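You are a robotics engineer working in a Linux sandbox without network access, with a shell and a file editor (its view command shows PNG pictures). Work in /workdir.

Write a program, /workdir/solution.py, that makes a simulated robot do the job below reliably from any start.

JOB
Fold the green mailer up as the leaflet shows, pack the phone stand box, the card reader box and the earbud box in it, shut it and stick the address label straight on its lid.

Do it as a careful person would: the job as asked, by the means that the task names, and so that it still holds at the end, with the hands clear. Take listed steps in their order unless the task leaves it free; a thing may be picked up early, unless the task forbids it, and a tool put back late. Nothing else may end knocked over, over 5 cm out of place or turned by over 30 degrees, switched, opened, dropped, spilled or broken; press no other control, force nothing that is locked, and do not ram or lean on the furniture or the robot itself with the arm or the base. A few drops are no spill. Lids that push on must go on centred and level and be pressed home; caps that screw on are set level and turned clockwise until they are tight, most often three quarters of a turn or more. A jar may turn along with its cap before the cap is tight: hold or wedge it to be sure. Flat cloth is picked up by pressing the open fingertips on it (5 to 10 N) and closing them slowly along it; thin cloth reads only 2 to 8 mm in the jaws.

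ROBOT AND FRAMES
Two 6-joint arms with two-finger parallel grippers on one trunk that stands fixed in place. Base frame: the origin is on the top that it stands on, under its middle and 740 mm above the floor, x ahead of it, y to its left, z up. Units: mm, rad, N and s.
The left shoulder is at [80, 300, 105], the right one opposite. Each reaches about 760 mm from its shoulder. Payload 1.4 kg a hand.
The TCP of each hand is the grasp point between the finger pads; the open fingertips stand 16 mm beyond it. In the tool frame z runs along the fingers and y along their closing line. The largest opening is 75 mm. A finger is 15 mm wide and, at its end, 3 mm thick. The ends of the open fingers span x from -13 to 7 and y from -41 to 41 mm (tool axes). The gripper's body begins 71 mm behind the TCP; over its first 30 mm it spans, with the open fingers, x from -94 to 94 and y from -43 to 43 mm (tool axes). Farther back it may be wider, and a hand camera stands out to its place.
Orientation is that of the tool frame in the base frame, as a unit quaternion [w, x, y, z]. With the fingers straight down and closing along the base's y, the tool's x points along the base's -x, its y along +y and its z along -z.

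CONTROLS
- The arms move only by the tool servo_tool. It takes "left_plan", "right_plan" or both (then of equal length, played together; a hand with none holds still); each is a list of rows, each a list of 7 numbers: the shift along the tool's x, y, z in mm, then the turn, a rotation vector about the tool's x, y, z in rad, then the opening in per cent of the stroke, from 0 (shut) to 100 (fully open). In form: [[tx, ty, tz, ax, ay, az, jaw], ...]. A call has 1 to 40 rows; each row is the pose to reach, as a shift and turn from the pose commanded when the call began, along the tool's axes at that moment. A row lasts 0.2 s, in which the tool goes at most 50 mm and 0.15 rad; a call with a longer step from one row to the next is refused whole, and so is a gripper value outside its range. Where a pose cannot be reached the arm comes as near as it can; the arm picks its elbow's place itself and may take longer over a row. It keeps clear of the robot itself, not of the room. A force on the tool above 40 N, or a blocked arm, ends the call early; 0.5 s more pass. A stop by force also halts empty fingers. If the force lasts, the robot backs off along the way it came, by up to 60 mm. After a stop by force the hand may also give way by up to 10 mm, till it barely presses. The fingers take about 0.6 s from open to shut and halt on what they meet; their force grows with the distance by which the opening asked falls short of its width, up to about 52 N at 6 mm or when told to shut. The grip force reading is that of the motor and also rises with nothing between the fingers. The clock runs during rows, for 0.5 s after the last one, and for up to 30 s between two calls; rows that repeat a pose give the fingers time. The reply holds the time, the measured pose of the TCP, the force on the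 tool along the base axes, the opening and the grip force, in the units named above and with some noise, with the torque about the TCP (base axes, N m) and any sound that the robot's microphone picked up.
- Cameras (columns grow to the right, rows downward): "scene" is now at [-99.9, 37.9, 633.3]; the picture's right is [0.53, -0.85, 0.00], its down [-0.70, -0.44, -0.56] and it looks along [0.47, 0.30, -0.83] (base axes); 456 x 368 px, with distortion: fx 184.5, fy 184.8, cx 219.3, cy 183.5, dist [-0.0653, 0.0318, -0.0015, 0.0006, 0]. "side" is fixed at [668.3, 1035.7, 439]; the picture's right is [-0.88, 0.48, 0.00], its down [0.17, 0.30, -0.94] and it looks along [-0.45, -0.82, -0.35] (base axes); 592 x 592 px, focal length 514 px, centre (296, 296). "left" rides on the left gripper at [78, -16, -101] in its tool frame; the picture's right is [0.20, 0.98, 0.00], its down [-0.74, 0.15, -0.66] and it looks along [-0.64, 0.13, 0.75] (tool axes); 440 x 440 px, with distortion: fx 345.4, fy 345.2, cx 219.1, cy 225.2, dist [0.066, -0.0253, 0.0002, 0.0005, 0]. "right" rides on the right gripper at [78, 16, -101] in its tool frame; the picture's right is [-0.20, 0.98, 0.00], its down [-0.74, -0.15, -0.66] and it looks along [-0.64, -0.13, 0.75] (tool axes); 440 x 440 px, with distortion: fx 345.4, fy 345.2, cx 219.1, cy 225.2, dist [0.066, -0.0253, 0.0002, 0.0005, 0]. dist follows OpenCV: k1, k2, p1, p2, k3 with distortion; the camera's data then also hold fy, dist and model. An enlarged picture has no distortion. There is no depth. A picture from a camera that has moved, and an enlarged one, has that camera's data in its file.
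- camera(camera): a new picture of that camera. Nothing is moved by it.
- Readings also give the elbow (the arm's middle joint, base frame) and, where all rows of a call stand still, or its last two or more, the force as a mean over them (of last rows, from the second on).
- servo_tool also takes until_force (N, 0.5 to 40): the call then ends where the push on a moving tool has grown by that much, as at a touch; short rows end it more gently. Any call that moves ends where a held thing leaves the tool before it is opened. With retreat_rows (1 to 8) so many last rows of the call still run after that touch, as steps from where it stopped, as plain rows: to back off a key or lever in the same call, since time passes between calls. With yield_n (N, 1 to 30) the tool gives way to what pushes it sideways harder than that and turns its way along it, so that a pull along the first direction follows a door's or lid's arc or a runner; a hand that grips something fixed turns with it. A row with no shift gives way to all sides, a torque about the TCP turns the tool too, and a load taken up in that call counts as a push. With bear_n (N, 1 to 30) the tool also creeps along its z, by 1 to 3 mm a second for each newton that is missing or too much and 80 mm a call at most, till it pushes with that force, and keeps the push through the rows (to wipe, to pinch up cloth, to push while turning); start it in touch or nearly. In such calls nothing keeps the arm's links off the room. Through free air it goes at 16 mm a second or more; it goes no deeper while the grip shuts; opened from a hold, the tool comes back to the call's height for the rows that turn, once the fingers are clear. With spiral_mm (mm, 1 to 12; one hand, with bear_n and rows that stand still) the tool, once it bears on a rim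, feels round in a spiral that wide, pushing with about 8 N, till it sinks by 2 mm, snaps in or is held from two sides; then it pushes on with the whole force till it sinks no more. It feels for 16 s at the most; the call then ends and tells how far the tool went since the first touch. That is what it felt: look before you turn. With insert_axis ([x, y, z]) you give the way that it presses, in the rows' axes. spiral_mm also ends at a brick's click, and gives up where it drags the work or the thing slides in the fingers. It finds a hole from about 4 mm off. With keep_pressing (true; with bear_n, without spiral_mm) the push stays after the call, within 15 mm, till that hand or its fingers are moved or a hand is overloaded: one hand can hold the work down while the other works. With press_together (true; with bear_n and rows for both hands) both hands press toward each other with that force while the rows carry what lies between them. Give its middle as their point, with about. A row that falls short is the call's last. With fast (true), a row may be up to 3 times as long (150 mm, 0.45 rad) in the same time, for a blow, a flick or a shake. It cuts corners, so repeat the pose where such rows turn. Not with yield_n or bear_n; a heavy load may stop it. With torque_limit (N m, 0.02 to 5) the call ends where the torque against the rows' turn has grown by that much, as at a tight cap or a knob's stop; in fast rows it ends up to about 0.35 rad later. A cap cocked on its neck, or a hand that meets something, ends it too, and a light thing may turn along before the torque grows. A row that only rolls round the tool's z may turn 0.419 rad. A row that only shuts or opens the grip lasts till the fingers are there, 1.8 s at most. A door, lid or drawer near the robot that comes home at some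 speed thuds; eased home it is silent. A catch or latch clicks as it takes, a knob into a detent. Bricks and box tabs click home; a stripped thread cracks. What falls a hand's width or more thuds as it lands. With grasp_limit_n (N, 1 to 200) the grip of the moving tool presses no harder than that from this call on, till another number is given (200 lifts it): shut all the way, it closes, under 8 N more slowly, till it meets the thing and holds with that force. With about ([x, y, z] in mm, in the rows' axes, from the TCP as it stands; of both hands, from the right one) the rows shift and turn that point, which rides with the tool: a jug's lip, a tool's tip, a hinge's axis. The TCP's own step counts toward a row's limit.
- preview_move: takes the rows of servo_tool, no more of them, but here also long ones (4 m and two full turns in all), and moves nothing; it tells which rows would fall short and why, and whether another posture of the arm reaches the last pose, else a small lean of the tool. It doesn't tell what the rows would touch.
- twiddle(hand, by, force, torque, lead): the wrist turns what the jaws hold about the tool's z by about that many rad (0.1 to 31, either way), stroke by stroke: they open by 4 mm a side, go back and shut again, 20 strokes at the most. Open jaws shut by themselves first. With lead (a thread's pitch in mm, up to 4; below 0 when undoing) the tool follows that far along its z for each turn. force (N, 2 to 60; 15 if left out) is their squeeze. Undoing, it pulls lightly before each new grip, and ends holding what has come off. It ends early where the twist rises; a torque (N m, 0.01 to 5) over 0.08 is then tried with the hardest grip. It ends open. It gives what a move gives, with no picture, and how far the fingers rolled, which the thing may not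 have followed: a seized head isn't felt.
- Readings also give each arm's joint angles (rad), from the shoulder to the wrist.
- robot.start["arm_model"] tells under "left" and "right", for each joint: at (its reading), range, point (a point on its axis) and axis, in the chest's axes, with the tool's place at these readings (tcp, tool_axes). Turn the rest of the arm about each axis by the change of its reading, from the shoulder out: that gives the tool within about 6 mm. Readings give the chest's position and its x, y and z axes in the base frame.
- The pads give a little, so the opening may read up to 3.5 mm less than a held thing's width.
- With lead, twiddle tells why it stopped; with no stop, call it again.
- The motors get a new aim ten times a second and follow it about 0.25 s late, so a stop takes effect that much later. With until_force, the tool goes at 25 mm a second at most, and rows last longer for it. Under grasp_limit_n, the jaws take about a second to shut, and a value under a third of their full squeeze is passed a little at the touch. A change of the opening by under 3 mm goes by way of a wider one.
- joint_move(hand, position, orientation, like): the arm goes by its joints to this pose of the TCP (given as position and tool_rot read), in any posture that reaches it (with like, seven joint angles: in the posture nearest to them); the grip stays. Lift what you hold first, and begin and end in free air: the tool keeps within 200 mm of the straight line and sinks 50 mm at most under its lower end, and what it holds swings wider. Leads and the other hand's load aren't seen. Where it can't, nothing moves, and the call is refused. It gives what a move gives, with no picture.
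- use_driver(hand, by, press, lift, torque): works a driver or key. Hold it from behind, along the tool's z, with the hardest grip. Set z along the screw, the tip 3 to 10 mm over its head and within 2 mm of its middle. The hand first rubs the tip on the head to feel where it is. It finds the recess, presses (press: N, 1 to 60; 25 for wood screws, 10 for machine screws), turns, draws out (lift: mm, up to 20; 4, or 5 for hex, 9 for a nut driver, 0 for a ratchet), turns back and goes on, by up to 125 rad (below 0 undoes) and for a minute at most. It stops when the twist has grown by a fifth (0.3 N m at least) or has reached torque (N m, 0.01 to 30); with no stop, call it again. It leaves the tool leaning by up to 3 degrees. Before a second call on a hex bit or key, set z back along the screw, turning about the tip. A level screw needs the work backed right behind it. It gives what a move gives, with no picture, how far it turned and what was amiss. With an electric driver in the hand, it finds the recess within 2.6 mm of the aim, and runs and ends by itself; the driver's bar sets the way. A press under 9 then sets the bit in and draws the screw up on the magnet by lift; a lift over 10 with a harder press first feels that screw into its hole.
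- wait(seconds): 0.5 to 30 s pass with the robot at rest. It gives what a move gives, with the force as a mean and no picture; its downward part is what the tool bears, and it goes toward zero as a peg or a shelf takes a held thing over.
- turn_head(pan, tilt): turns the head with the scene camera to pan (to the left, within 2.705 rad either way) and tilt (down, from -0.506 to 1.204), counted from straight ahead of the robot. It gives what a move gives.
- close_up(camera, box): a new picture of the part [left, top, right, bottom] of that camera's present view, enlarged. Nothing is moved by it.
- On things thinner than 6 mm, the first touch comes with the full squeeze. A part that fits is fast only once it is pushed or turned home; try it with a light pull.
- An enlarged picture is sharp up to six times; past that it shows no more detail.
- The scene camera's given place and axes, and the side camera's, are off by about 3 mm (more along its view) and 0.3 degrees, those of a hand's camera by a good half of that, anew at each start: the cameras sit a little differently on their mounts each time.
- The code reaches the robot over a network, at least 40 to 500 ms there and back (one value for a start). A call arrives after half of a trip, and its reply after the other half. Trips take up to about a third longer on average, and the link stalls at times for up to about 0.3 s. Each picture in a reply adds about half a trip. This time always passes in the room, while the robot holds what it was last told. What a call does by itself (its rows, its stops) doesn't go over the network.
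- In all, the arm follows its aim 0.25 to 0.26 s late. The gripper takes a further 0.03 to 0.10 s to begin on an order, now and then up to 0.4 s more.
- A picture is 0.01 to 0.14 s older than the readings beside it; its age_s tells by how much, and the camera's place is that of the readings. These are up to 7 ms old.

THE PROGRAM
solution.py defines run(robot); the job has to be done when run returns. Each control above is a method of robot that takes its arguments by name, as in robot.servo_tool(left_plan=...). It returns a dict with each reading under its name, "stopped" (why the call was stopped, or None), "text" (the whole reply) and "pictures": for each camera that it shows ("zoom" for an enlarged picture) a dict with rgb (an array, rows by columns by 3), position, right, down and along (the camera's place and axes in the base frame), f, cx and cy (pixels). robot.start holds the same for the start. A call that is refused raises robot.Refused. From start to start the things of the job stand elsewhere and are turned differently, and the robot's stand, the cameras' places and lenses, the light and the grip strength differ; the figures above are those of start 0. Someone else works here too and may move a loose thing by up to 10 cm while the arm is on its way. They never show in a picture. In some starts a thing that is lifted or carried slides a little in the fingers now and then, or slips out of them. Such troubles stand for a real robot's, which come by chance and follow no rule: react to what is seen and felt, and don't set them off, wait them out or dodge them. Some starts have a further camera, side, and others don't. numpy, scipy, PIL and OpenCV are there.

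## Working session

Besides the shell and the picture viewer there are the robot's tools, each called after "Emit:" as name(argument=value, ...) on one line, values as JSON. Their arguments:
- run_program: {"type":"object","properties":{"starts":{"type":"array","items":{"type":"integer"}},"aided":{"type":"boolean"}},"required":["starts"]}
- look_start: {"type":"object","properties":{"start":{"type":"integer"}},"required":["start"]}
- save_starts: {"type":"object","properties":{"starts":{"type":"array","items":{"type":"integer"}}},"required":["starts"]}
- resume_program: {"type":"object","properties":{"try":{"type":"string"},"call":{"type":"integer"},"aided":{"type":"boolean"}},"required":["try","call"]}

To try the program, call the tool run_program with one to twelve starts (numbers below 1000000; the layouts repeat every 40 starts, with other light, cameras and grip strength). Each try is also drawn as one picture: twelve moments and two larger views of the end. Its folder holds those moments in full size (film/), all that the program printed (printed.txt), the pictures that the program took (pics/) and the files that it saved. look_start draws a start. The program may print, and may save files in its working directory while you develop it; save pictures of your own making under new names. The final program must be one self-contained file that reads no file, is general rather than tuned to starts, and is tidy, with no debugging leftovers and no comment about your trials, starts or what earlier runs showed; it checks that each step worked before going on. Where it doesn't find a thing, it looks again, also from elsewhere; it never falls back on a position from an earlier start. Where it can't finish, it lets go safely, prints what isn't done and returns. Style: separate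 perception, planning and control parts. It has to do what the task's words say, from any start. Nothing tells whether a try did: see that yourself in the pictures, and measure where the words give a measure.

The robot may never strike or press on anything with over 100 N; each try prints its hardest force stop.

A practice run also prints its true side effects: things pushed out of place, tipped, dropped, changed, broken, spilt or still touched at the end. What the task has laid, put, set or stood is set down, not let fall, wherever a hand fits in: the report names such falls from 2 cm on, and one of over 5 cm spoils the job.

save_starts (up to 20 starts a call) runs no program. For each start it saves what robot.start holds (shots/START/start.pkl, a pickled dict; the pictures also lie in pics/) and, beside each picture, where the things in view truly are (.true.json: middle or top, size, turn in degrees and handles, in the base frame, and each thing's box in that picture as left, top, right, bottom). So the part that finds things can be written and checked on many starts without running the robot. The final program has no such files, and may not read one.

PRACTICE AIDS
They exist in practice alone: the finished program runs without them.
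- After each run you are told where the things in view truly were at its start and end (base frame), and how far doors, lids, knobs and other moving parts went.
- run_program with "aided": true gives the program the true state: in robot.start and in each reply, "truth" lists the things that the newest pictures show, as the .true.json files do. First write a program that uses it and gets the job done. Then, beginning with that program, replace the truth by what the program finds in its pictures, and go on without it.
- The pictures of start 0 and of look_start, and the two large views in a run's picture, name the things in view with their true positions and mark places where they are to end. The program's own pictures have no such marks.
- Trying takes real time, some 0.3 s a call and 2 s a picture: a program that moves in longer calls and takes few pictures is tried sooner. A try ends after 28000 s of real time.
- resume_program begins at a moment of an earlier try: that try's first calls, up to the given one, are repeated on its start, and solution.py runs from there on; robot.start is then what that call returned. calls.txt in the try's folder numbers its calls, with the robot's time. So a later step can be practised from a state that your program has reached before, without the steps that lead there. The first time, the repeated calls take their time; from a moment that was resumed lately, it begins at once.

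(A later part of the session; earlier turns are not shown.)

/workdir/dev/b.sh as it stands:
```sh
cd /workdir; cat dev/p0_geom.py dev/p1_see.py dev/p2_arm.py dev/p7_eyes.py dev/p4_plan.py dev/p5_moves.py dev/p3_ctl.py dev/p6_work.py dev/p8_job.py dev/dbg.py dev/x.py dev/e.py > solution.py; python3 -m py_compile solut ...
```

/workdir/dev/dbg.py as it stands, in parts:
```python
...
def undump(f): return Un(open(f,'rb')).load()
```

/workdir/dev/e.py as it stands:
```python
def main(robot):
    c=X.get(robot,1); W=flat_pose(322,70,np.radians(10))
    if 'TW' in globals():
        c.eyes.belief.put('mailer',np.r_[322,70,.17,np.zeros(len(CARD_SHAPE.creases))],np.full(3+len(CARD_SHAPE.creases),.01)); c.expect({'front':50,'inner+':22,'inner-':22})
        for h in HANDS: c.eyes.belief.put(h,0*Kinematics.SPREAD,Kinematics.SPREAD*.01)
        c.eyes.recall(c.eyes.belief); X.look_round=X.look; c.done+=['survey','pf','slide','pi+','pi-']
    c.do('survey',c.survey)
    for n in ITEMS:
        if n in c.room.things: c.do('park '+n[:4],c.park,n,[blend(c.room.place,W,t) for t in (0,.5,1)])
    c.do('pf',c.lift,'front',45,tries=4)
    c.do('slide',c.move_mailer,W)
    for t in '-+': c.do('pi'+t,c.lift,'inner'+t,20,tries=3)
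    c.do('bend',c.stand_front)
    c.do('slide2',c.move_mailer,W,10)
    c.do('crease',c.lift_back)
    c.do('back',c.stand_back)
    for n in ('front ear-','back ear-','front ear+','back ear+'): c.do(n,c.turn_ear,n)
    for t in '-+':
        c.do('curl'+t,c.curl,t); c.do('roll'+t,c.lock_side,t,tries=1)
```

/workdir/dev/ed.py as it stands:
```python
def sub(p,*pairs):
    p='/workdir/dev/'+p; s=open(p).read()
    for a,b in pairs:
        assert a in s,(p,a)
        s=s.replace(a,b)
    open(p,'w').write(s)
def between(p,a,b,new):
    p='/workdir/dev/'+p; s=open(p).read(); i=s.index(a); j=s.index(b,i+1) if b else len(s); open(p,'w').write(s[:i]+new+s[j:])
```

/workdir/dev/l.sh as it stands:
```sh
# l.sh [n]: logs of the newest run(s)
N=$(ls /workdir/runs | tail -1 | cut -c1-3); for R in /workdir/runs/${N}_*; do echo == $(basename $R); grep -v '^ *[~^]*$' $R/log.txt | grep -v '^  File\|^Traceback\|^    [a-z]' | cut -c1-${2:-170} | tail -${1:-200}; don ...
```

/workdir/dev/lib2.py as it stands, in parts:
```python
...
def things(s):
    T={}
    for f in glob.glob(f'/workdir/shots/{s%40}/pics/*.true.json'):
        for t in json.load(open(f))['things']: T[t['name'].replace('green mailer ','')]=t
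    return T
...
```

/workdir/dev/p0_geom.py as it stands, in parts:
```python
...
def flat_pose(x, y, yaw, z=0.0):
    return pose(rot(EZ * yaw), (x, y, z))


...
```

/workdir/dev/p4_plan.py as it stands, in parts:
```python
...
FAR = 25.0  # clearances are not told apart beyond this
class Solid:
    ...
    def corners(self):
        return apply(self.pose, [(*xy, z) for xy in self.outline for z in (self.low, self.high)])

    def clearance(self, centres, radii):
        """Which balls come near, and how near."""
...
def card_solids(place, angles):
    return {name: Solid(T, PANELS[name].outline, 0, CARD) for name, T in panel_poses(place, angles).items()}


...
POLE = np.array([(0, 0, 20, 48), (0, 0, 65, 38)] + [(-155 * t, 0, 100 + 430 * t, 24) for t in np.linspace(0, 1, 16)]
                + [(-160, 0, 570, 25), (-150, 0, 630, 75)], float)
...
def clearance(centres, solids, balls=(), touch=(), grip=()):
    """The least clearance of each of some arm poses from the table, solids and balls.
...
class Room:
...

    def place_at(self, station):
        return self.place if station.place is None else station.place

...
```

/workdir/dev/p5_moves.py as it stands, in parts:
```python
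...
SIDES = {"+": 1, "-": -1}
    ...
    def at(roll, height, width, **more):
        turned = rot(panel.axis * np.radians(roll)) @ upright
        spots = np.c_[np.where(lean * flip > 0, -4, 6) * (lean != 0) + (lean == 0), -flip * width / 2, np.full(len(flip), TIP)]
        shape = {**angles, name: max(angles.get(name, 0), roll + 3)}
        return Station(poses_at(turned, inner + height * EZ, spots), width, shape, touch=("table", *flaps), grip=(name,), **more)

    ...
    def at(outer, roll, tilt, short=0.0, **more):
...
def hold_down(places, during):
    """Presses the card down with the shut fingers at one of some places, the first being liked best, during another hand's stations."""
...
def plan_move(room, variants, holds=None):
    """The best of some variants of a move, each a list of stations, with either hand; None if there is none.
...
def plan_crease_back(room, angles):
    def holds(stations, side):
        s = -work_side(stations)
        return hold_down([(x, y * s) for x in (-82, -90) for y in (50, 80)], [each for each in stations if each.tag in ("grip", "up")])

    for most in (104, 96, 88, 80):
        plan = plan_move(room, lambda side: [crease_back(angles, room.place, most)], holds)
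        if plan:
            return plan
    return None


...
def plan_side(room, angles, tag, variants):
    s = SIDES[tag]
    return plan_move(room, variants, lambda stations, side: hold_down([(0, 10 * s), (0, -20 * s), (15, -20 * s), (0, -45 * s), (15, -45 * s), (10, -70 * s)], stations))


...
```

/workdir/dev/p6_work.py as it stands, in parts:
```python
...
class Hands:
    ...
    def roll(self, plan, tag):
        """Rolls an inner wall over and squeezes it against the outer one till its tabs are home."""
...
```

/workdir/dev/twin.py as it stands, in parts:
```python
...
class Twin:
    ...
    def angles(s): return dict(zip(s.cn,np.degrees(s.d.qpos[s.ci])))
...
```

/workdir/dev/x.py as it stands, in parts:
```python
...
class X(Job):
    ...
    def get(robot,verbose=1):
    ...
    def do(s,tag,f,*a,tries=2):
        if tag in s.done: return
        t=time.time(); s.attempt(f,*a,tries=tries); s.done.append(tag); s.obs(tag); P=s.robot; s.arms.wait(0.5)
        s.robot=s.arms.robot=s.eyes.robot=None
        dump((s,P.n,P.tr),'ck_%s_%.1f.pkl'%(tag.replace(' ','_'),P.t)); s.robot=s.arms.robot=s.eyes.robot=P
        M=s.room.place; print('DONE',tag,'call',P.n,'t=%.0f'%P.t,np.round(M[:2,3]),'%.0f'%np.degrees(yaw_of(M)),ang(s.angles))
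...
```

```bash
cd /workdir/dev; export MALLOC_TRIM_THRESHOLD_=1000000000 MALLOC_MMAP_THRESHOLD_=1000000000
python3 - <<'E'
from ed import *
between('p5_moves.py','def plan_side(','def plan_curl','''def plan_side(room, angles, tag, variants):
    """The other hand holds the floor, or the far side wall while that lies flat."""
    s = SIDES[tag]
    far = angles.get("outer" + ("-" if tag == "+" else "+"), 0)
    places = [(x, -y * s) for y in ((125, 150) if far < 10 else (20, 45, 70)) for x in (0, 25)]
    return plan_move(room, variants, lambda stations, side: hold_down(places, stations))


''')
E
(python3 t30.py "[(x,y,180) for x in (270,310,350) for y in (-80,0,80)]" curl roll &
python3 t30.py "[(x,y,a) for x in (310,) for y in (-80,0,80) for a in (150,-150,90)]" curl roll; wait)
```

```text
(270, -80, 180)  curl-:l0.4 roll-:l0.7 7s
(310, -80, 150)  curl-:l0.4 roll-:l0.8 8s
(270, 0, 180)  curl-:l0.4 roll-:l0.7 curl+:r1.2 6s
(310, -80, -150)  curl-:l0.4 roll-:l0.7 roll+:r0.8 6s
(310, -80, 90)  2s
(270, 80, 180)  curl-:l0.5 5s
(310, 0, 150)  curl-:l0.3 roll-:l0.8 5s
(310, -80, 180)  curl-:l0.4 roll-:l0.7 curl+:r1.1 4s
(310, 0, 180)  curl-:l0.4 roll-:l0.7 curl+:r1.1 4s
(310, 0, -150)  curl-:l0.5 curl+:r0.5 roll+:r1.1 6s
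(310, 0, 90)  1s
(310, 80, 180)  curl-:l0.4 roll-:l0.9 5s
(310, 80, 150)  curl-:l0.3 roll-:l0.8 6s
(350, -80, 180)  curl-:l0.4 roll-:l0.7 curl+:r0.8 roll+:r1.6 4s
(310, 80, -150)  curl-:l0.6 curl+:r0.7 roll+:r1.5 4s
(310, 80, 90)  curl+:r1.3 3s
(350, 0, 180)  curl-:l0.4 roll-:l0.8 curl+:r1.8 4s
(350, 80, 180)  curl-:l0.4 roll-:l0.8 5s
```

```bash
cd /workdir/dev; cat > t40.py <<'E'
from lib2 import *
for f in sorted(glob.glob('/workdir/runs/044_start*/ck_bend*')):
    c,n,tr=undump(f); print(f[14:],n,{k:np.round(v.middle[:2]).tolist() for k,v in c.room.things.items()})
E
python3 t40.py; cat p7_eyes.py
```

```text
044_start23/ck_bend_325.2.pkl 180 {'phone stand box': [322.0, -374.0], 'card reader box': [-0.0, -110.0], 'earbud box': [249.0, -470.0], 'feeder': [229.0, 514.0], 'label': [264.0, 524.0]}
044_start30/ck_bend_443.1.pkl 196 {'phone stand box': [158.0, -231.0], 'card reader box': [299.0, -353.0], 'earbud box': [176.0, 625.0], 'feeder': [24.0, 492.0], 'label': [61.0, 494.0]}


# ----------------------------------------------------------------------------
# Perception, part 2: what is believed about the things, the arms and the cameras
# ----------------------------------------------------------------------------

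ITEMS = {"phone stand box": BoxShape("red", (100, 45, 17)), "card reader box": BoxShape("yellow", (70, 40, 17)),
         "earbud box": BoxShape("purple", (55, 55, 20))}
FEEDER = (120, 118, 75)
LABEL = BoxShape("white", (100, 92, 0.2), FEEDER[2])
LABEL_AHEAD = 37.0  # how far the label's middle lies from the feeder's, along the label's y
SHAPES = {"mailer": CARD_SHAPE, "label": LABEL, **ITEMS}


class Belief:
    """Named lists of numbers with their joint covariance."""

    def __init__(self):
        self.slot, self.mean, self.doubt = {}, np.zeros(0), np.zeros((0, 0))

    def __contains__(self, name):
        return name in self.slot

    def __getitem__(self, name):
        return self.mean[self.slot[name]]

    def spread(self, name):
        return np.sqrt(np.diag(self.doubt)[self.slot[name]])

    def put(self, name, values, spread, part=slice(None)):
        """Sets values afresh, forgetting what was known of them."""
        if name not in self.slot:
            self.slot[name] = len(self.mean) + np.arange(len(values))
            self.mean, self.doubt = np.pad(self.mean, (0, len(values))), np.pad(self.doubt, (0, len(values)))
        at = self.slot[name][part]
        self.mean[at], self.doubt[at], self.doubt[:, at] = values, 0, 0
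        self.doubt[at, at] = np.square(spread)

    def blur(self, name, spread, part=slice(None), keep=1.0):
        """Adds doubt to some values, after shrinking them to a share."""
        at = self.slot[name][part]
        self.mean[at] *= keep
        self.doubt[at] *= keep
        self.doubt[:, at] *= keep
        self.doubt[at, at] += np.square(spread)

    def sensitivity(self, source, eye):
        """How a camera shifts and turns, in its own axes, with all the values; eye(errors) gives its pose."""
        errors, H = self[source], np.zeros((6, len(self.mean)))
        back = inv(eye(errors))
        for at, step in zip(self.slot[source], np.eye(len(errors)) * 1e-5):
            D = back @ eye(errors + step)
            H[:, at] = np.r_[D[:3, 3], D[2, 1], D[0, 2], D[1, 0]] / 1e-5
        return H

    def fit(self, view, name, reaches, rough=False):
        """Fits a thing to a picture, and takes over what that tells if the fit is good. Returns the parts sought and met."""
        shape, camera, values = SHAPES[name], view.eye(self[view.source]), self[name]
        H = np.vstack([self.sensitivity(view.source, view.eye), np.eye(len(self.mean))[self.slot[name]]])
        L = np.linalg.cholesky(H @ self.doubt @ H.T + 1e-10 * np.eye(len(H)))

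        def model(z):
            y = L @ z
            return camera @ pose(rot(y[3:6]), y[:3]), shape.poses(values + y[6:])

        z = fit_outline(view, shape, model, np.zeros(len(H)), 9) if rough else np.zeros(len(H))
        z, doubt, names, met = fit_edges(view, shape, model, z, reaches)
        good = met.sum() >= max(15, 0.5 * len(met)) and np.abs(z).max() < 5
        if good:
            gain = self.doubt @ np.linalg.solve(L, H).T
            self.mean = self.mean + gain @ z
            self.doubt = self.doubt + gain @ (doubt - np.eye(len(z))) @ gain.T
            view.pose = view.eye(self[view.source])
        self.last = z, names, met
        return good


def top_view(view, image, height, low, high, cell):
    """An image of a view as seen from above on a level plane, rows along x, and where the view shows that plane."""
    x, y = np.meshgrid(np.arange(low[0], high[0], cell), np.arange(low[1], high[1], cell), indexing="ij")
    uv = view.project(np.stack([x, y, 0 * x + height], -1))
    return view.sample(image, uv), view.clear(uv)


def search_mailer(view, cell=5.0, radius=66):
    """Where the flat blank best covers the green in a picture, and what share of it is seen there."""
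    low = np.array([-500.0, -1000.0])
    green, clear = top_view(view, view.colour("green"), CARD, low, (1000, 1000), cell)
    votes, best = (np.where(green > 0.04, 1, -1) * clear).astype(np.float32), (0, None)
    for yaw in np.radians(np.arange(0, 360, 5)):
        stamp = np.zeros((2 * radius + 1,) * 2, np.float32)
        for panel in PANELS.values():
            cv2.fillPoly(stamp, [np.round((panel.outline @ rot(EZ * yaw)[:2, :2].T)[:, ::-1] / cell + radius).astype(np.int32)], 1)
        _, score, _, at = cv2.minMaxLoc(cv2.matchTemplate(votes, stamp, cv2.TM_CCORR) / stamp.sum())
        if score > best[0]:
            best = score, [*(low + (np.array(at[::-1]) + radius) * cell), wrap(yaw)]
    return best[1], best[0]


def search_box(view, shape, near=None):
    """Where patches of a box's colour and of about its size lie, the likeliest or nearest first."""
    mask = ((view.colour(shape.colour) > 0.06) & (view.blocked == 0)).astype(np.uint8)
    count, _, stats, middles = cv2.connectedComponentsWithStats(cv2.morphologyEx(mask, cv2.MORPH_CLOSE, np.ones((3, 3))))
    found, half = [], shape.size[2] / 2
    for area, middle in zip(stats[1:, 4], view.ground(middles[1:], shape.foot + half) if count > 1 else ()):
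        whole = cv2.contourArea(cv2.convexHull(view.project(middle + shape.corners - EZ * half).astype(np.float32)))
        if 0.3 < area / max(whole, 1) < 1.8 and np.linalg.norm(middle[:2]) < 1100:
            found.append((abs(np.log(area / whole)) if near is None else np.linalg.norm(middle[:2] - near[:2]), *middle[:2]))
    return [np.array(each[1:]) for each in sorted(found)]


def feeder_side(view, xy, yaw):
    """The label's yaw at which its feeder best covers the dark grey round it, and what share of the feeder is that grey."""
    def patch(shape, T):
        mask = np.zeros_like(view.blocked)
        cv2.fillConvexPoly(mask, cv2.convexHull(view.project(apply(T, shape.corners)).astype(np.int32)), 1)
        return (mask > 0) & (view.blocked == 0)

    label = patch(LABEL, LABEL.poses([*xy, yaw])["box"])
    if not label.any():
        return yaw, 0.0
    dark = (view.light < 0.5 * np.percentile(view.light[label], 90)) & (view.shares[..., 2] > view.shares[..., 0] - 0.01) & (view.colour("green") < 0.04)
    yaws = yaw + np.arange(4) * np.pi / 2
    bodies = [patch(BoxShape(None, FEEDER), flat_pose(*xy, a) @ shift(-LABEL_AHEAD * EY)) & ~label for a in yaws]
    best = np.argmax([(2 * dark[body] - 1).sum() for body in bodies])
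    return wrap(yaws[best]), dark[bodies[best]].sum() / max(bodies[best].sum(), 1)


class Ground:
    """A map of where bare table has been seen."""

    CELL, LOW, HIGH = 8.0, np.array([-600.0, -1000.0]), np.array([1000.0, 1000.0])

    def __init__(self, view, place):
        """Learns the table's colour from beside the blank."""
        uv = view.project(apply(place, [(x, y, 0) for x in np.arange(-300, 100, 10) for y in np.arange(-260, 261, 10)]))[None]
        shares = view.sample(view.shares, uv)[view.clear(uv) & (view.sample(view.colour("green"), uv) < 0.03) & (view.sample(view.shares[..., 0] - view.shares[..., 2], uv) > 0.03)]
        self.tint = np.median(shares - shares[:, 1:2], 0)
        self.bare = np.zeros(np.ceil((self.HIGH - self.LOW) / self.CELL).astype(int), bool)

    def add(self, view):
        off = np.linalg.norm(view.shares - view.shares[..., 1:2] - self.tint, axis=2).astype(np.float32)
        off, clear = top_view(view, off, 0, self.LOW, self.HIGH, self.CELL)
        self.bare |= cv2.morphologyEx((clear & (off < 0.035)).astype(np.uint8), cv2.MORPH_OPEN, np.ones((3, 3))) > 0

    def cells(self, xy):
        return np.clip(np.round((np.asarray(xy)[..., :2] - self.LOW) / self.CELL).astype(int), 0, np.array(self.bare.shape) - 1)

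    def room_at(self, xy):
        """How far bare table reaches all round some points."""
        distance = cv2.distanceTransform(self.bare.astype(np.uint8), cv2.DIST_L2, 3) * self.CELL
        return distance[tuple(np.moveaxis(self.cells(xy), -1, 0))]


def best_yaw(view, shape, xy):
    patches, yaws = Patches(view, shape.colour, 110), np.radians(np.arange(0, 180, 9))
    return yaws[np.argmin([(patches.misses(shape, view.pose, shape.poses([*xy, yaw])) ** 2).sum() for yaw in yaws])]


class Eyes:
    """Takes pictures and keeps the belief up to date with them."""

    def __init__(self, arms):
        self.arms, self.robot, self.belief = arms, arms.robot, Belief()
        self.belief.put("scene", np.zeros(6), [2.5, 2.5, 5, .005, .005, .005])
        for hand in HANDS:
            self.belief.put(hand, arms[hand].kin.errors, Kinematics.SPREAD)
        self.posture = {hand: arms[hand].q for hand in HANDS}
        self.head = self.robot.start["pictures"]["scene"]

    def prepared(self, view, source, eye):
        """A view from the best-known place of its camera, with the robot blocked out."""
        view.source, view.eye, view.pose = source, eye, eye(self.belief[source])
        for hand in HANDS:
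            arm, doubt = self.arms[hand], min(2.5 + 400 * self.belief.spread(hand)[:3].min(), 12)
            view.block_hand(arm.pose, arm.opening, 3.5 if hand == source else doubt)
            balls = np.c_[arm_balls(arm.kin, arm.true_q, arm.opening), RADII][RADII > 9]
            view.block_balls(np.vstack([balls[-9:] if hand == source else balls + [0, 0, 0, doubt / 2], [(*arm.kin.base[:2], z, 45) for z in (20, 60)]]))
        view.block_balls(POLE[:-2])
        return view

    def scene_view(self, picture):
        view = View(picture)
        given = view.pose
        return self.prepared(view, "scene", lambda errors: given @ pose(rot(errors[3:]), errors[:3]))

    def hand_view(self, hand, picture=None):
        picture = picture or self.arms.take(self.robot.camera(camera=hand))["pictures"][hand]
        arm = self.arms[hand]
        q, heading, keep = arm.q, arm.heading, np.exp(-np.linalg.norm(arm.q - self.posture[hand]) / 0.6)
        self.belief.blur(hand, Kinematics.SPREAD[Kinematics.LOCAL] * np.sqrt(1 - keep ** 2), Kinematics.LOCAL, keep)
        self.posture[hand] = q
        return self.prepared(View(picture), hand, lambda errors: arm.camera(q, heading, errors))

    def turn_head(self, point):
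        pan = np.clip(np.arctan2(point[1], point[0] + 160), -2.7, 2.7)
        self.arms.take(self.robot.turn_head(pan=float(pan), tilt=float(min(np.arctan2(630, np.hypot(point[0] + 100, point[1])), 1.2))))
        return self.whole_view()

    def whole_view(self):
        self.head = self.arms.take(self.robot.camera(camera="scene"))["pictures"]["scene"]
        return self.scene_view(self.head)

    def head_view(self, point, radius):
        """An enlarged picture of a ball, from the head."""
        points = point + radius * np.vstack([np.eye(3), -np.eye(3)[:2]])
        head = View(self.head)
        if not head.shows(head.project(points), 0).all():
            head = self.turn_head(point)
        uv = np.clip(head.project(points), 0, head.size)
        half = min(max(np.ptp(uv, axis=0).max() / 2, 36), head.size.min() / 2)
        middle = np.clip((uv.min(0) + uv.max(0)) / 2, half, head.size - half)
        box = [int(v) for v in (*(middle - half), *(middle + half))]
        return self.scene_view(self.arms.take(self.robot.close_up(camera="scene", box=box))["pictures"]["zoom"])

    def fit(self, view, name, reaches=(7, 4, 2.5, 2), rough=False):
        good = self.belief.fit(view, name, reaches, rough)
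        self.recall(self.belief)
        return good

    def find_box(self, view, name):
        """Looks for a box anywhere in a picture; one from the head is enlarged for it."""
        shape, known = SHAPES[name], name in self.belief
        for xy in search_box(view, shape, self.belief[name] if known else None)[:3]:
            if shape is LABEL and feeder_side(view, xy, best_yaw(view, shape, xy))[1] < 0.5:
                continue
            close = self.head_view(np.r_[xy, shape.foot], 0.5 * shape.size[0] + 50) if view.source == "scene" else view
            xy = [*search_box(close, shape, xy), xy][0]
            yaw, was = best_yaw(close, shape, xy), self.belief[name][2] if known else 0.0
            yaw = was + wrap(yaw - was, np.pi / 2 if shape.size[0] == shape.size[1] else np.pi)
            before = copy.deepcopy(self.belief)
            self.belief.put(name, [*xy, feeder_side(close, xy, yaw)[0] if shape is LABEL else yaw], [12, 12, 0.2])
            if self.fit(close, name, rough=shape is not LABEL):
                return True
            self.recall(before)
        return False

    def find_blank(self, view):
        place, share = search_mailer(view)
        if share < 0.3:
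            return False
        self.belief.put("mailer", np.r_[place, np.zeros(len(CARD_SHAPE.creases))], np.r_[10, 10, 0.06, np.full(len(CARD_SHAPE.creases), 0.1)])
        self.ground = Ground(view, self.place)
        self.ground.add(view)
        return self.fit(self.head_view(apply(self.place, (-60, 0, 0)), 240), "mailer", (12, 7, 4, 3))

    def track(self, view):
        """Fits the mailer to a picture; if it is not where it was, looks farther round."""
        self.belief.blur("mailer", [0.5, 0.5, 0.003], slice(3))
        if self.fit(view, "mailer"):
            return True
        before = copy.deepcopy(self.belief)
        self.belief.blur("mailer", [40, 40, 0.15], slice(3))
        if len(before.last[2]) >= 30 and self.fit(view, "mailer", (12, 7, 4, 2.5, 2), rough=True):
            return True
        self.recall(before)
        return False

    def recall(self, belief):
        self.belief = belief
        for hand in HANDS:
            self.arms[hand].kin.adopt(belief[hand])

    def expect(self, angles=(), spread=3.0, place=None, slip=0.0):
        """Takes note of what a move should have done to the mailer, and by how many mm that may have slipped."""
        for name in angles:
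            self.belief.put("mailer", angles[name], spread, 3 + CARD_SHAPE.creases.index(name))
        if place is not None:
            self.belief.put("mailer", [*place[:2, 3], yaw_of(place)], np.zeros(3), slice(3))
        self.belief.blur("mailer", [slip, slip, slip / 120], slice(3))

    def solids(self):
        """The loose things that have been found."""
        found = {name: Box(shape.poses(self.belief[name])["box"], shape.size) for name, shape in ITEMS.items() if name in self.belief}
        if "label" in self.belief:
            place = flat_pose(*self.belief["label"])
            found["feeder"] = Box(place @ shift(-LABEL_AHEAD * EY), FEEDER)
            found["label"] = Box(place @ shift((LABEL.foot - 2) * EZ), (*LABEL.size[:2], 4))
        return found

    @property
    def place(self):
        return flat_pose(*self.belief["mailer"][:3])

    @property
    def angles(self):
        return dict(zip(CARD_SHAPE.creases, self.belief["mailer"][3:]))
```

```bash
cd /workdir; python3 - <<'E'
import sys; sys.path.insert(0,'dev')
from ed import *
sub('e.py',("W=flat_pose(322,70,np.radians(10))","W=flat_pose(305,20,np.radians(10))"),("np.r_[322,70,.17","np.r_[305,20,.17"))
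between('e.py',"    for t in '-+':\n        c.do('curl'",None,"""    for t,yaw in (('-',175),('+',210)):
        c.do('turn'+t,c.move_mailer,flat_pose(310,-10,np.radians(yaw)),20)
        c.do('curl'+t,c.curl,t); c.do('roll'+t,c.lock_side,t,tries=1)
""")
E
sh dev/b.sh; (for i in $(seq 1 12); do sleep 40; top -bn1 | head -12 | tail -6; done > /tmp/top.txt 2>&1 &)
```

```text
(no output)
```

Emit:
resume_program(try="044_start23", call=180, aided=true)

```text
start 23: the program ran to its end; ended at 403 s after 38 calls; force stops 0; side effects: none; picture: runs/046_start23/film.png
truly, at the start (base frame, mm): green mailer middle [259.0, 95.0, 2.0], turned 86.0 degrees; phone stand box middle [284.0, -264.0, 9.0], turned 64.0 degrees; green mailer inside top [255.0, 95.0, 3.0], turned 86.0 degrees; card reader box middle [3.0, -109.0, 9.0], turned 95.0 degrees; earbud box middle [328.0, -152.0, 10.0], turned -24.0 degrees; address label middle [266.0, 519.0, 75.0], turned 106.0 degrees; green mailer right front ear middle [360.0, 216.0, 2.0], turned to -0.0 degrees (shut 90.0, open 0.0); green mailer right inner wall middle [272.0, 301.0, 2.0], turned to 0.0 degrees (shut 90.0, open 0.0); green mailer right wall top middle [270.0, 266.0, 2.0], turned to 0.0 degrees (shut 90.0, open 0.0); green mailer right outer wall middle [268.0, 230.0, 2.0], turned to 0.0 degrees (shut 90.0, open 0.0); green mailer front wall middle [352.0, 89.0, 2.0], turned to 0.0 degrees (shut 90.0, open 0.0); green mailer right back ear middle [175.0, 228.0, 2.0], turned to 0.0 degrees (shut 90.0, open 0.0); green mailer left inner wall middle [246.0, -112.0, 2.0], turned to 0.0 degrees (shut 90.0, open 0.0); label feeder middle [230.0, 509.0, 38.0], turned 106.0 degrees;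 green mailer left front ear middle [343.0, -38.0, 2.0], turned to -0.0 degrees (shut 90.0, open 0.0); green mailer left wall top middle [248.0, -77.0, 2.0], turned to 0.0 degrees (shut 90.0, open 0.0)
truly, at the end (base frame, mm): green mailer middle [321.0, 21.0, 24.0], turned 99.0 degrees; phone stand box middle [324.0, -373.0, 9.0], turned 0.0 degrees; green mailer inside top [316.0, 20.0, 24.0], turned 99.0 degrees; card reader box middle [-2.0, -114.0, 9.0], turned 100.0 degrees; earbud box middle [249.0, -473.0, 10.0], turned 0.0 degrees; address label middle [266.0, 519.0, 75.0], turned 106.0 degrees; green mailer right front ear middle [360.0, 154.0, 80.0], turned to -25.5 degrees (shut 90.0, open 0.0); green mailer front wall middle [369.0, 29.0, 78.0], turned to 83.9 degrees (shut 90.0, open 0.0); green mailer right outer wall middle [299.0, 155.0, 24.0], turned to 0.2 degrees (shut 90.0, open 0.0); green mailer right wall top middle [293.0, 191.0, 24.0], turned to -1.1 degrees (shut 90.0, open 0.0); green mailer right inner wall middle [284.0, 223.0, 34.0], turned to 18.9 degrees (shut 90.0, open 0.0); green mailer right back ear middle [213.0, 133.0, 3.0], turned to 0.9 degrees (shut 90.0, open 0.0); green mailer back wall middle [232.0, 7.0, 2.0], turned to 22.3 degrees (shut 90.0, open 0.0); green mailer left front ear middle [401.0, -92.0, 80.0], turned to -26.4 degrees (shut 90.0, open 0.0); green mailer left outer wall middle [343.0, -113.0, 24.0], turned to 0.6 degrees (shut 90.0, open 0.0); green mailer left wall top middle [348.0, -149.0, 25.0], turned to -1.1 degrees (shut 90.0, open 0.0)
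truly, parts that move: green mailer right front ear turns from 90 (shut) to 0 (open) degrees: -0 at the start, -49 to -0 on the way, -25.5 at the end; green mailer right inner wall turns from 90 (shut) to 0 (open) degrees: 0 at the start, -0.1 to 54.1 on the way, 18.9 at the end; green mailer right wall top turns from 90 (shut) to 0 (open) degrees: 0 at the start, -6.3 to 2.9 on the way, -1.1 at the end; green mailer right outer wall turns from 90 (shut) to 0 (open) degrees: 0 at the start, -2.1 to 0.7 on the way, 0.2 at the end; green mailer front wall turns from 90 (shut) to 0 (open) degrees: 0 at the start, 0 to 153.5 on the way, 83.9 at the end; green mailer right back ear turns from 90 (shut) to 0 (open) degrees: 0 at the start, 0 to 1.2 on the way, 0.9 at the end; green mailer left inner wall turns from 90 (shut) to 0 (open) degrees: 0 at the start, 0 to 53.8 on the way, 19.4 at the end; green mailer left front ear turns from 90 (shut) to 0 (open) degrees: -0 at the start, -49 to -0 on the way, -26.4 at the end
Trouble('no way to do it was found')
```

```bash
cd /workdir; sh dev/l.sh 120 170; head -30 /tmp/top.txt
```

```text
== 046_start23
t0 323.3
resumed /workdir/runs/044_start23/ck_bend_325.2.pkl
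PLAN left 0.1 b-90 d78 -> b-90 d78 
  astride [59 -1 31] e [-3 -1  3] f0 l0.0 w29.4 g0 [-1  0  2] M[1 0] y0 t0 
  grip [61 -3 31] e [ 0 -3  3] f0 l0.0 w2.0 g54 [ 1 -1  3] M[0 0] y0 t0 
  slide [ 58 -57  30] e [ -3 -57   2] f0 l0.0 w2.0 g54 [-3  5 -1] M[ -2 -56] y-1 t0 
DONE slide2 call 193 t=337 [304.  21.] 10 front=90 fe+=-26 inner+=19 fe-=-26 inner-=19
PLAN left 2.6 b-90 d42 -> b-90 d42 hold [-83. -79.]b22 d51
  astride [60 49 30] e [-1 -1  2] f0 l0.0 w30.4 g0 [1 1 4] M[1 0] y-0 t0 
  grip [63 48 32] e [ 1 -2  4] f0 l0.0 w2.2 g54 [-2  2  1] M[3 0] y-0 t0 
  feel 0.0
  up [-99  50 128] e [-166    0  101] f0 l0.0 w2.2 g54 [ 2 -6  2] M[-66   2] y2 t93 front=81 back=93
  up [-100   50  129] e [-167    0  101] f0 l0.0 w2.2 g54 [ 2 -3  2] M[-66   2] y2 t94 front=81 back=94
  down [  2  53 114] e [-65   3  86] f0 l0.0 w2.2 g54 [-3  3 -4] M[-19   3] y3 t46 front=81 back=45
  down [65 47 33] e [ 3 -3  5] f0 l0.0 w2.2 g54 [-4  1  0] M[ 9 -3] y1 t2 front=90 back=10
   see left False 4/151 err [-16   0] 1.2
   see scene False 24/418 err [-16   0] 1.2
DONE crease call 212 t=399 [305.  21.] 10 front=84 back=22 fe+=-26 inner+=19 fe-=-26 inner-=19
stand_back: no way to do it was found
   see scene False 24/415 err [-16   0] 1.2
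stand_back: no way to do it was found
<run_path>.Trouble: no way to do it was found
  PID USER      PR  NI    VIRT    RES    SHR S  %CPU  %MEM     TIME+ COMMAND
    1 root      10 -10   62888  12068   9096 S   0.0   0.3   0:36.68 process_a+
    2 root      20   0       0      0      0 S   0.0   0.0   0:00.01 kthreadd
    3 root      20   0       0      0      0 S   0.0   0.0   0:00.00 pool_work+
    4 root       0 -20       0      0      0 I   0.0   0.0   0:00.00 kworker/R+
    5 root       0 -20       0      0      0 I   0.0   0.0   0:00.00 kworker/R+
  PID USER      PR  NI    VIRT    RES    SHR S  %CPU  %MEM     TIME+ COMMAND
    1 root      10 -10   62888  12072   9096 S   0.0   0.3   0:36.69 process_a+
    2 root      20   0       0      0      0 S   0.0   0.0   0:00.01 kthreadd
    3 root      20   0       0      0      0 S   0.0   0.0   0:00.00 pool_work+
    4 root       0 -20       0      0      0 I   0.0   0.0   0:00.00 kworker/R+
    5 root       0 -20       0      0      0 I   0.0   0.0   0:00.00 kworker/R+
  PID USER      PR  NI    VIRT    RES    SHR S  %CPU  %MEM     TIME+ COMMAND
    1 root      10 -10   62888  12072   9096 S   0.0   0.3   0:36.70 process_a+
    2 root      20   0       0      0      0 S   0.0   0.0   0:00.01 kthreadd
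    3 root      20   0       0      0      0 S   0.0   0.0   0:00.00 pool_work+
    4 root       0 -20       0      0      0 I   0.0   0.0   0:00.00 kworker/R+
    5 root       0 -20       0      0      0 I   0.0   0.0   0:00.00 kworker/R+
  PID USER      PR  NI    VIRT    RES    SHR S  %CPU  %MEM     TIME+ COMMAND
    1 root      10 -10   62888  12072   9096 S   0.0   0.3   0:36.74 process_a+
    2 root      20   0       0      0      0 S   0.0   0.0   0:00.01 kthreadd
    3 root      20   0       0      0      0 S   0.0   0.0   0:00.00 pool_work+
    4 root       0 -20       0      0      0 I   0.0   0.0   0:00.00 kworker/R+
    5 root       0 -20       0      0      0 I   0.0   0.0   0:00.00 kworker/R+
  PID USER      PR  NI    VIRT    RES    SHR S  %CPU  %MEM     TIME+ COMMAND
  434 root      20   0   20884  15280   5536 S   4.9   0.4   4:17.27 python3.13
    1 root      10 -10   62888  12072   9096 S   0.0   0.3   0:36.75 process_a+
    2 root      20   0       0      0      0 S   0.0   0.0   0:00.01 kthreadd
    3 root      20   0       0      0      0 S   0.0   0.0   0:00.00 pool_work+
    4 root       0 -20       0      0      0 I   0.0   0.0   0:00.00 kworker/R+
```

View /workdir/runs/046_start23/film.png

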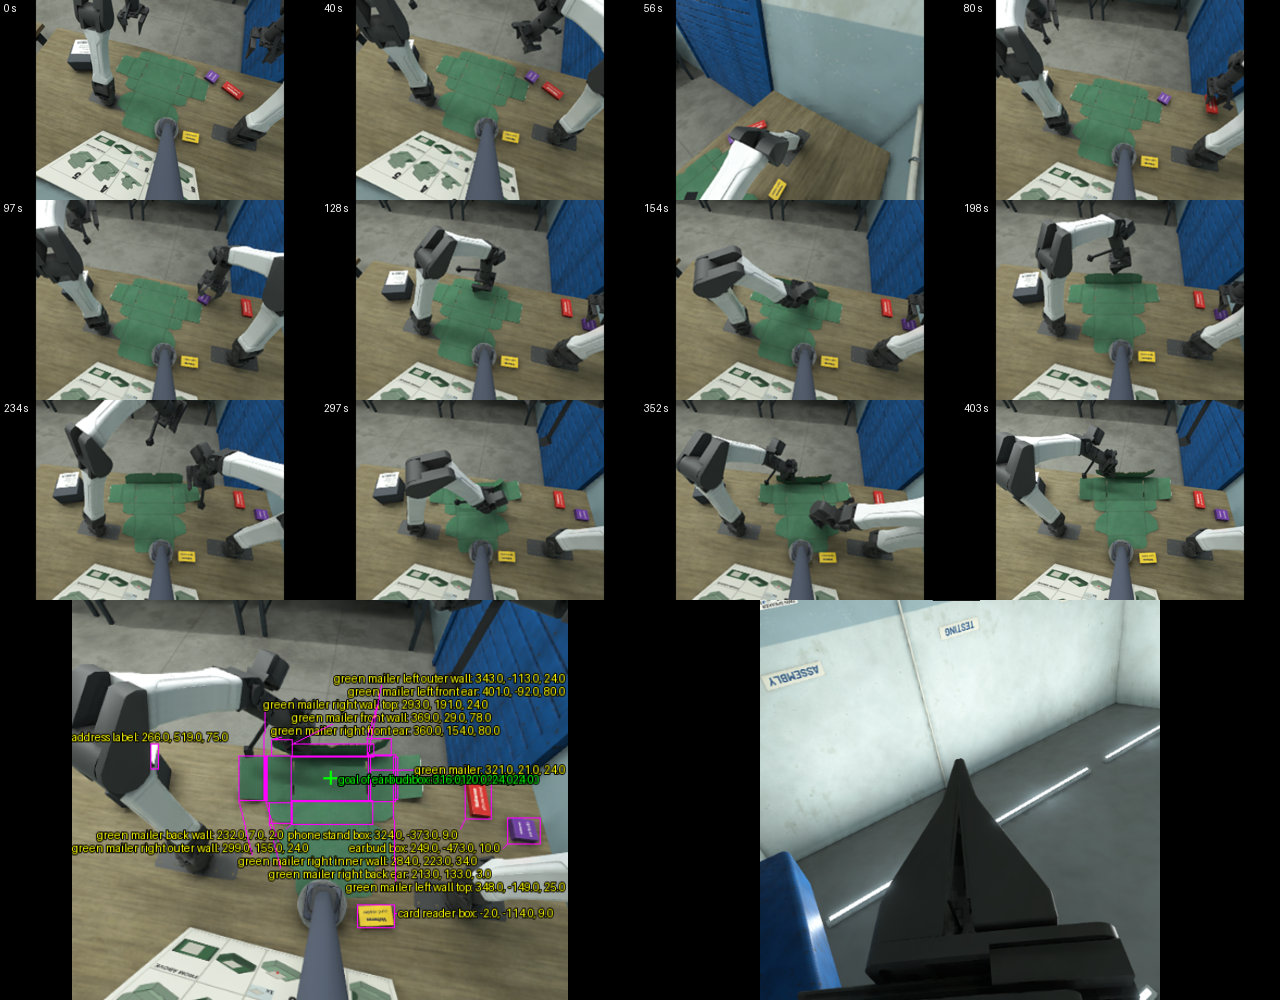

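```bash
cd /workdir/dev; export MALLOC_TRIM_THRESHOLD_=1000000000 MALLOC_MMAP_THRESHOLD_=1000000000
python3 - <<'E'
from ed import *
sub('p4_plan.py',('''    def place_at(self, station):''','''    def at(self, place):
        """The same room with the mailer lying elsewhere."""
        room = copy.copy(self)
        room.place = place
        return room

    def card_clearance(self, place, angles):
        """How far the mailer keeps from the other things, and its raised parts from the robot's trunk and shoulders."""
        fixed = np.vstack([POLE, [(*kin.base[:2], z, r) for kin in self.kins.values() for z, r in ((45, 50), (105, 68))]])
        loose = [np.linspace(thing.corners, np.roll(thing.corners, 2, 0), 5).reshape(-1, 3) for thing in self.things.values()]
        loose = np.vstack([np.zeros((0, 3)), *loose, *[np.maximum(points * [1, 1, 0.5], points * [1, 1, 0]) for points in loose]])
        least = FAR
        for solid in card_solids(place, angles).values():
            balls = np.vstack([np.c_[loose, np.zeros(len(loose))], fixed[:len(fixed) * (solid.corners[:, 2].max() > 12)]])
            least = solid.clearance(balls[:, :3], balls[:, 3])[1].min(initial=least)
        return least

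    def place_at(self, station):'''))
sub('p5_moves.py',('''    for most in (104, 96, 88, 80):
        plan = plan_move''','''    if min(room.card_clearance(room.place, {**angles, "back": a}) for a in (4, 10, 20, 35, 55)) < 2:
        return None
    for most in (112, 104, 96):
        plan = plan_move'''))
E
(B=50 python3 t30.py "[(x,y,a) for x in (290,320,360) for y in (-40,20,80,140,200) for a in (0,)]" crease back ben &
B=50 python3 t30.py "[(x,y,a) for x in (290,320,360) for y in (-40,20,80,140) for a in (-20,20)]" crease back ben; wait)
```

```text
(290, -40, 0)  bend:r0.2(149) 1s
(290, -40, -20)  bend:r0.2(153) 1s
(290, 20, 0)  bend:l0.2(149) 1s
(290, -40, 20)  bend:l0.2(153) 1s
(290, 20, -20)  bend:r0.2(153) 1s
(290, 80, 0)  bend:l0.2(149) 1s
(290, 20, 20)  bend:l0.2(153) 1s
(290, 80, -20)  bend:r0.3(153) 1s
(290, 80, 20)  bend:l0.2(153) back:l1.6(y-79 back (-16,25,-90)) 16s
(290, 140, -20)  bend:r0.3(153) 1s
(290, 140, 0)  bend:l1.0(149) 20s
(290, 140, 20)  bend:l0.2(153) 1s
(290, 200, 0)  bend:l0.7(149) 1s
(320, -40, -20)  bend:r0.2(153) back:r1.0(y46 lid (16,25,72)) 8s
(320, -40, 0)  back:l1.3(y-79 back (-16,25,-90)) 10s
(320, -40, 20)  bend:l0.3(153) 9s
(320, 20, 0)  back:r1.2(y46 lid (0,25,72)) 8s
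(320, 20, -20)  bend:r0.2(153) 3s
(320, 20, 20)  bend:l0.2(153) back:l1.1(y-46 lid (-16,25,-72)) 7s
(320, 80, 0)  bend:l1.0(145) back:r1.2(y79 lid (16,25,72)) 10s
(320, 80, -20)  bend:r0.3(153) 4s
(320, 80, 20)  bend:l0.2(153) back:l1.1(y-79 lid (-16,25,-72)) 5s
(320, 140, 0)  bend:l1.0(145) 11s
(320, 200, 0)  bend:l0.6(145) 9s
(320, 140, -20)  bend:r0.4(153) 12s
(320, 140, 20)  bend:l0.2(153) back:r1.3(y46 lid (43,12,108)) 8s
(360, -40, 0)  back:l1.0(y-46 lid (0,25,-54)) 9s
(360, -40, -20)  bend:r0.3(153) back:l0.9(y-46 lid (-29,12,-108)) 8s
(360, 20, 0)  back:r1.0(y46 lid (0,25,54)) 8s
(360, -40, 20)  bend:l0.3(153) crease:l0.9(96) back:l0.9(y-46 lid (-29,12,-90)) 11s
(360, 80, 0)  crease:r2.6(96) back:r0.9(y46 lid (14,12,108)) 10s
(360, 20, -20)  bend:r0.3(153) crease:r0.8(96) back:r0.9(y46 lid (29,12,108)) 14s
(360, 20, 20)  bend:l0.3(153) back:l0.9(y-46 lid (-29,12,-108)) 7s
(360, 140, 0)  crease:r3.4(96) back:l1.2(y-79 lid (-29,12,-90)) 24s
(360, 80, -20)  bend:r0.3(153) crease:r1.0(96) back:l1.2(y-46 lid (-16,25,-72)) 14s
(360, 200, 0)  back:l2.3(y-79 lid (36,38,18)) 12s
(360, 80, 20)  bend:l0.3(153) back:r0.9(y46 lid (29,12,108)) 11s
(360, 140, -20)  bend:r0.5(153) 8s
(360, 140, 20)  bend:l0.2(149) back:r0.9(y46 lid (43,12,90)) 13s
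```

```bash
cd /workdir/dev; export MALLOC_TRIM_THRESHOLD_=1000000000 MALLOC_MMAP_THRESHOLD_=1000000000
(B=50 python3 t30.py "[(360,20,-20),(340,20,-20),(345,0,-25),(320,20,-20),(310,0,0),(310,20,10),(300,0,-10)]" pi ben crease back fe be &
B=50 python3 t30.py "[(360,-30,20),(340,-20,25),(350,50,-25),(340,50,-30),(330,0,-30),(330,0,0),(280,0,0)]" pi ben crease back fe be; wait)
```

```text
(360, 20, -20)  pi-:r0.9(41) pi+:l0.5(58) bend:r0.3(153) crease:r0.8(96) back:r0.9(y46 lid (29,12,108)) fe-:r1.5 be-:r1.6 be+:l1.4 18s
(360, -30, 20)  pi-:r0.5(58) pi+:r1.0(58) bend:l0.3(153) crease:l0.8(96) back:l0.9(y-46 lid (-29,12,-90)) be-:r1.3 fe+:l1.6 be+:l1.6 19s
(340, 20, -20)  pi-:r0.9(41) pi+:l0.5(58) bend:r0.3(153) crease:r1.2(96) fe-:r1.5 be-:r1.6 fe+:l2.2 be+:l1.4 7s
(340, -20, 25)  pi-:r0.5(58) pi+:r0.8(58) bend:l0.3(153) back:r1.2(y46 lid (14,12,90)) fe-:r2.3 be-:r1.3 fe+:l1.5 be+:l1.8 17s
(345, 0, -25)  pi-:r0.9(41) pi+:l0.5(58) bend:r0.2(153) crease:r1.1(96) back:l1.1(y-46 lid (-16,25,-72)) fe-:r1.5 be-:r1.7 be+:l1.4 10s
(320, 20, -20)  pi-:l0.9(58) pi+:l0.5(58) bend:r0.2(153) fe-:r1.5 be-:r1.7 fe+:l2.1 be+:l1.4 17s
(350, 50, -25)  pi-:l0.6(58) pi+:l0.5(58) bend:r0.3(153) crease:r1.2(96) back:r1.1(y46 lid (43,12,90)) fe-:r1.4 be-:r1.6 fe+:l2.2 be+:l1.4 18s
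(310, 0, 0)  pi-:r0.7(58) pi+:l0.7(58) bend:l0.2(145) fe-:r1.7 be-:r1.5 fe+:l1.7 be+:l1.5 6s
(340, 50, -30)  pi-:l0.6(58) pi+:l0.5(58) bend:r0.3(153) crease:r2.6(96) back:r1.1(y46 lid (43,12,90)) fe-:r1.4 fe+:l2.1 be+:l1.4 15s
(310, 20, 10)  pi-:r0.6(58) pi+:l0.8(58) bend:l0.3(153) back:l1.5(y-79 lid (-16,25,-72)) fe-:r1.8 be-:r1.4 fe+:l1.6 be+:l1.6 11s
(300, 0, -10)  pi-:r0.7(49) pi+:l0.6(58) bend:r0.2(153) fe-:r1.5 be-:r1.6 fe+:l1.8 be+:l1.5 6s
(330, 0, -30)  pi-:l0.8(58) pi+:l0.5(58) bend:r0.2(153) back:l1.3(y-46 lid (-16,25,-72)) fe-:r1.5 be-:r2.1 fe+:l2.4 be+:l1.4 13s
(330, 0, 0)  pi-:r0.7(58) pi+:l0.6(58) back:l1.1(y-46 lid (0,25,-72)) fe-:r1.8 be-:r1.5 fe+:l1.8 be+:l1.5 14s
(280, 0, 0)  pi-:r0.7(58) pi+:l0.7(58) bend:l0.2(149) fe-:r1.6 be-:r1.5 fe+:l1.6 be+:l1.6 6s
```

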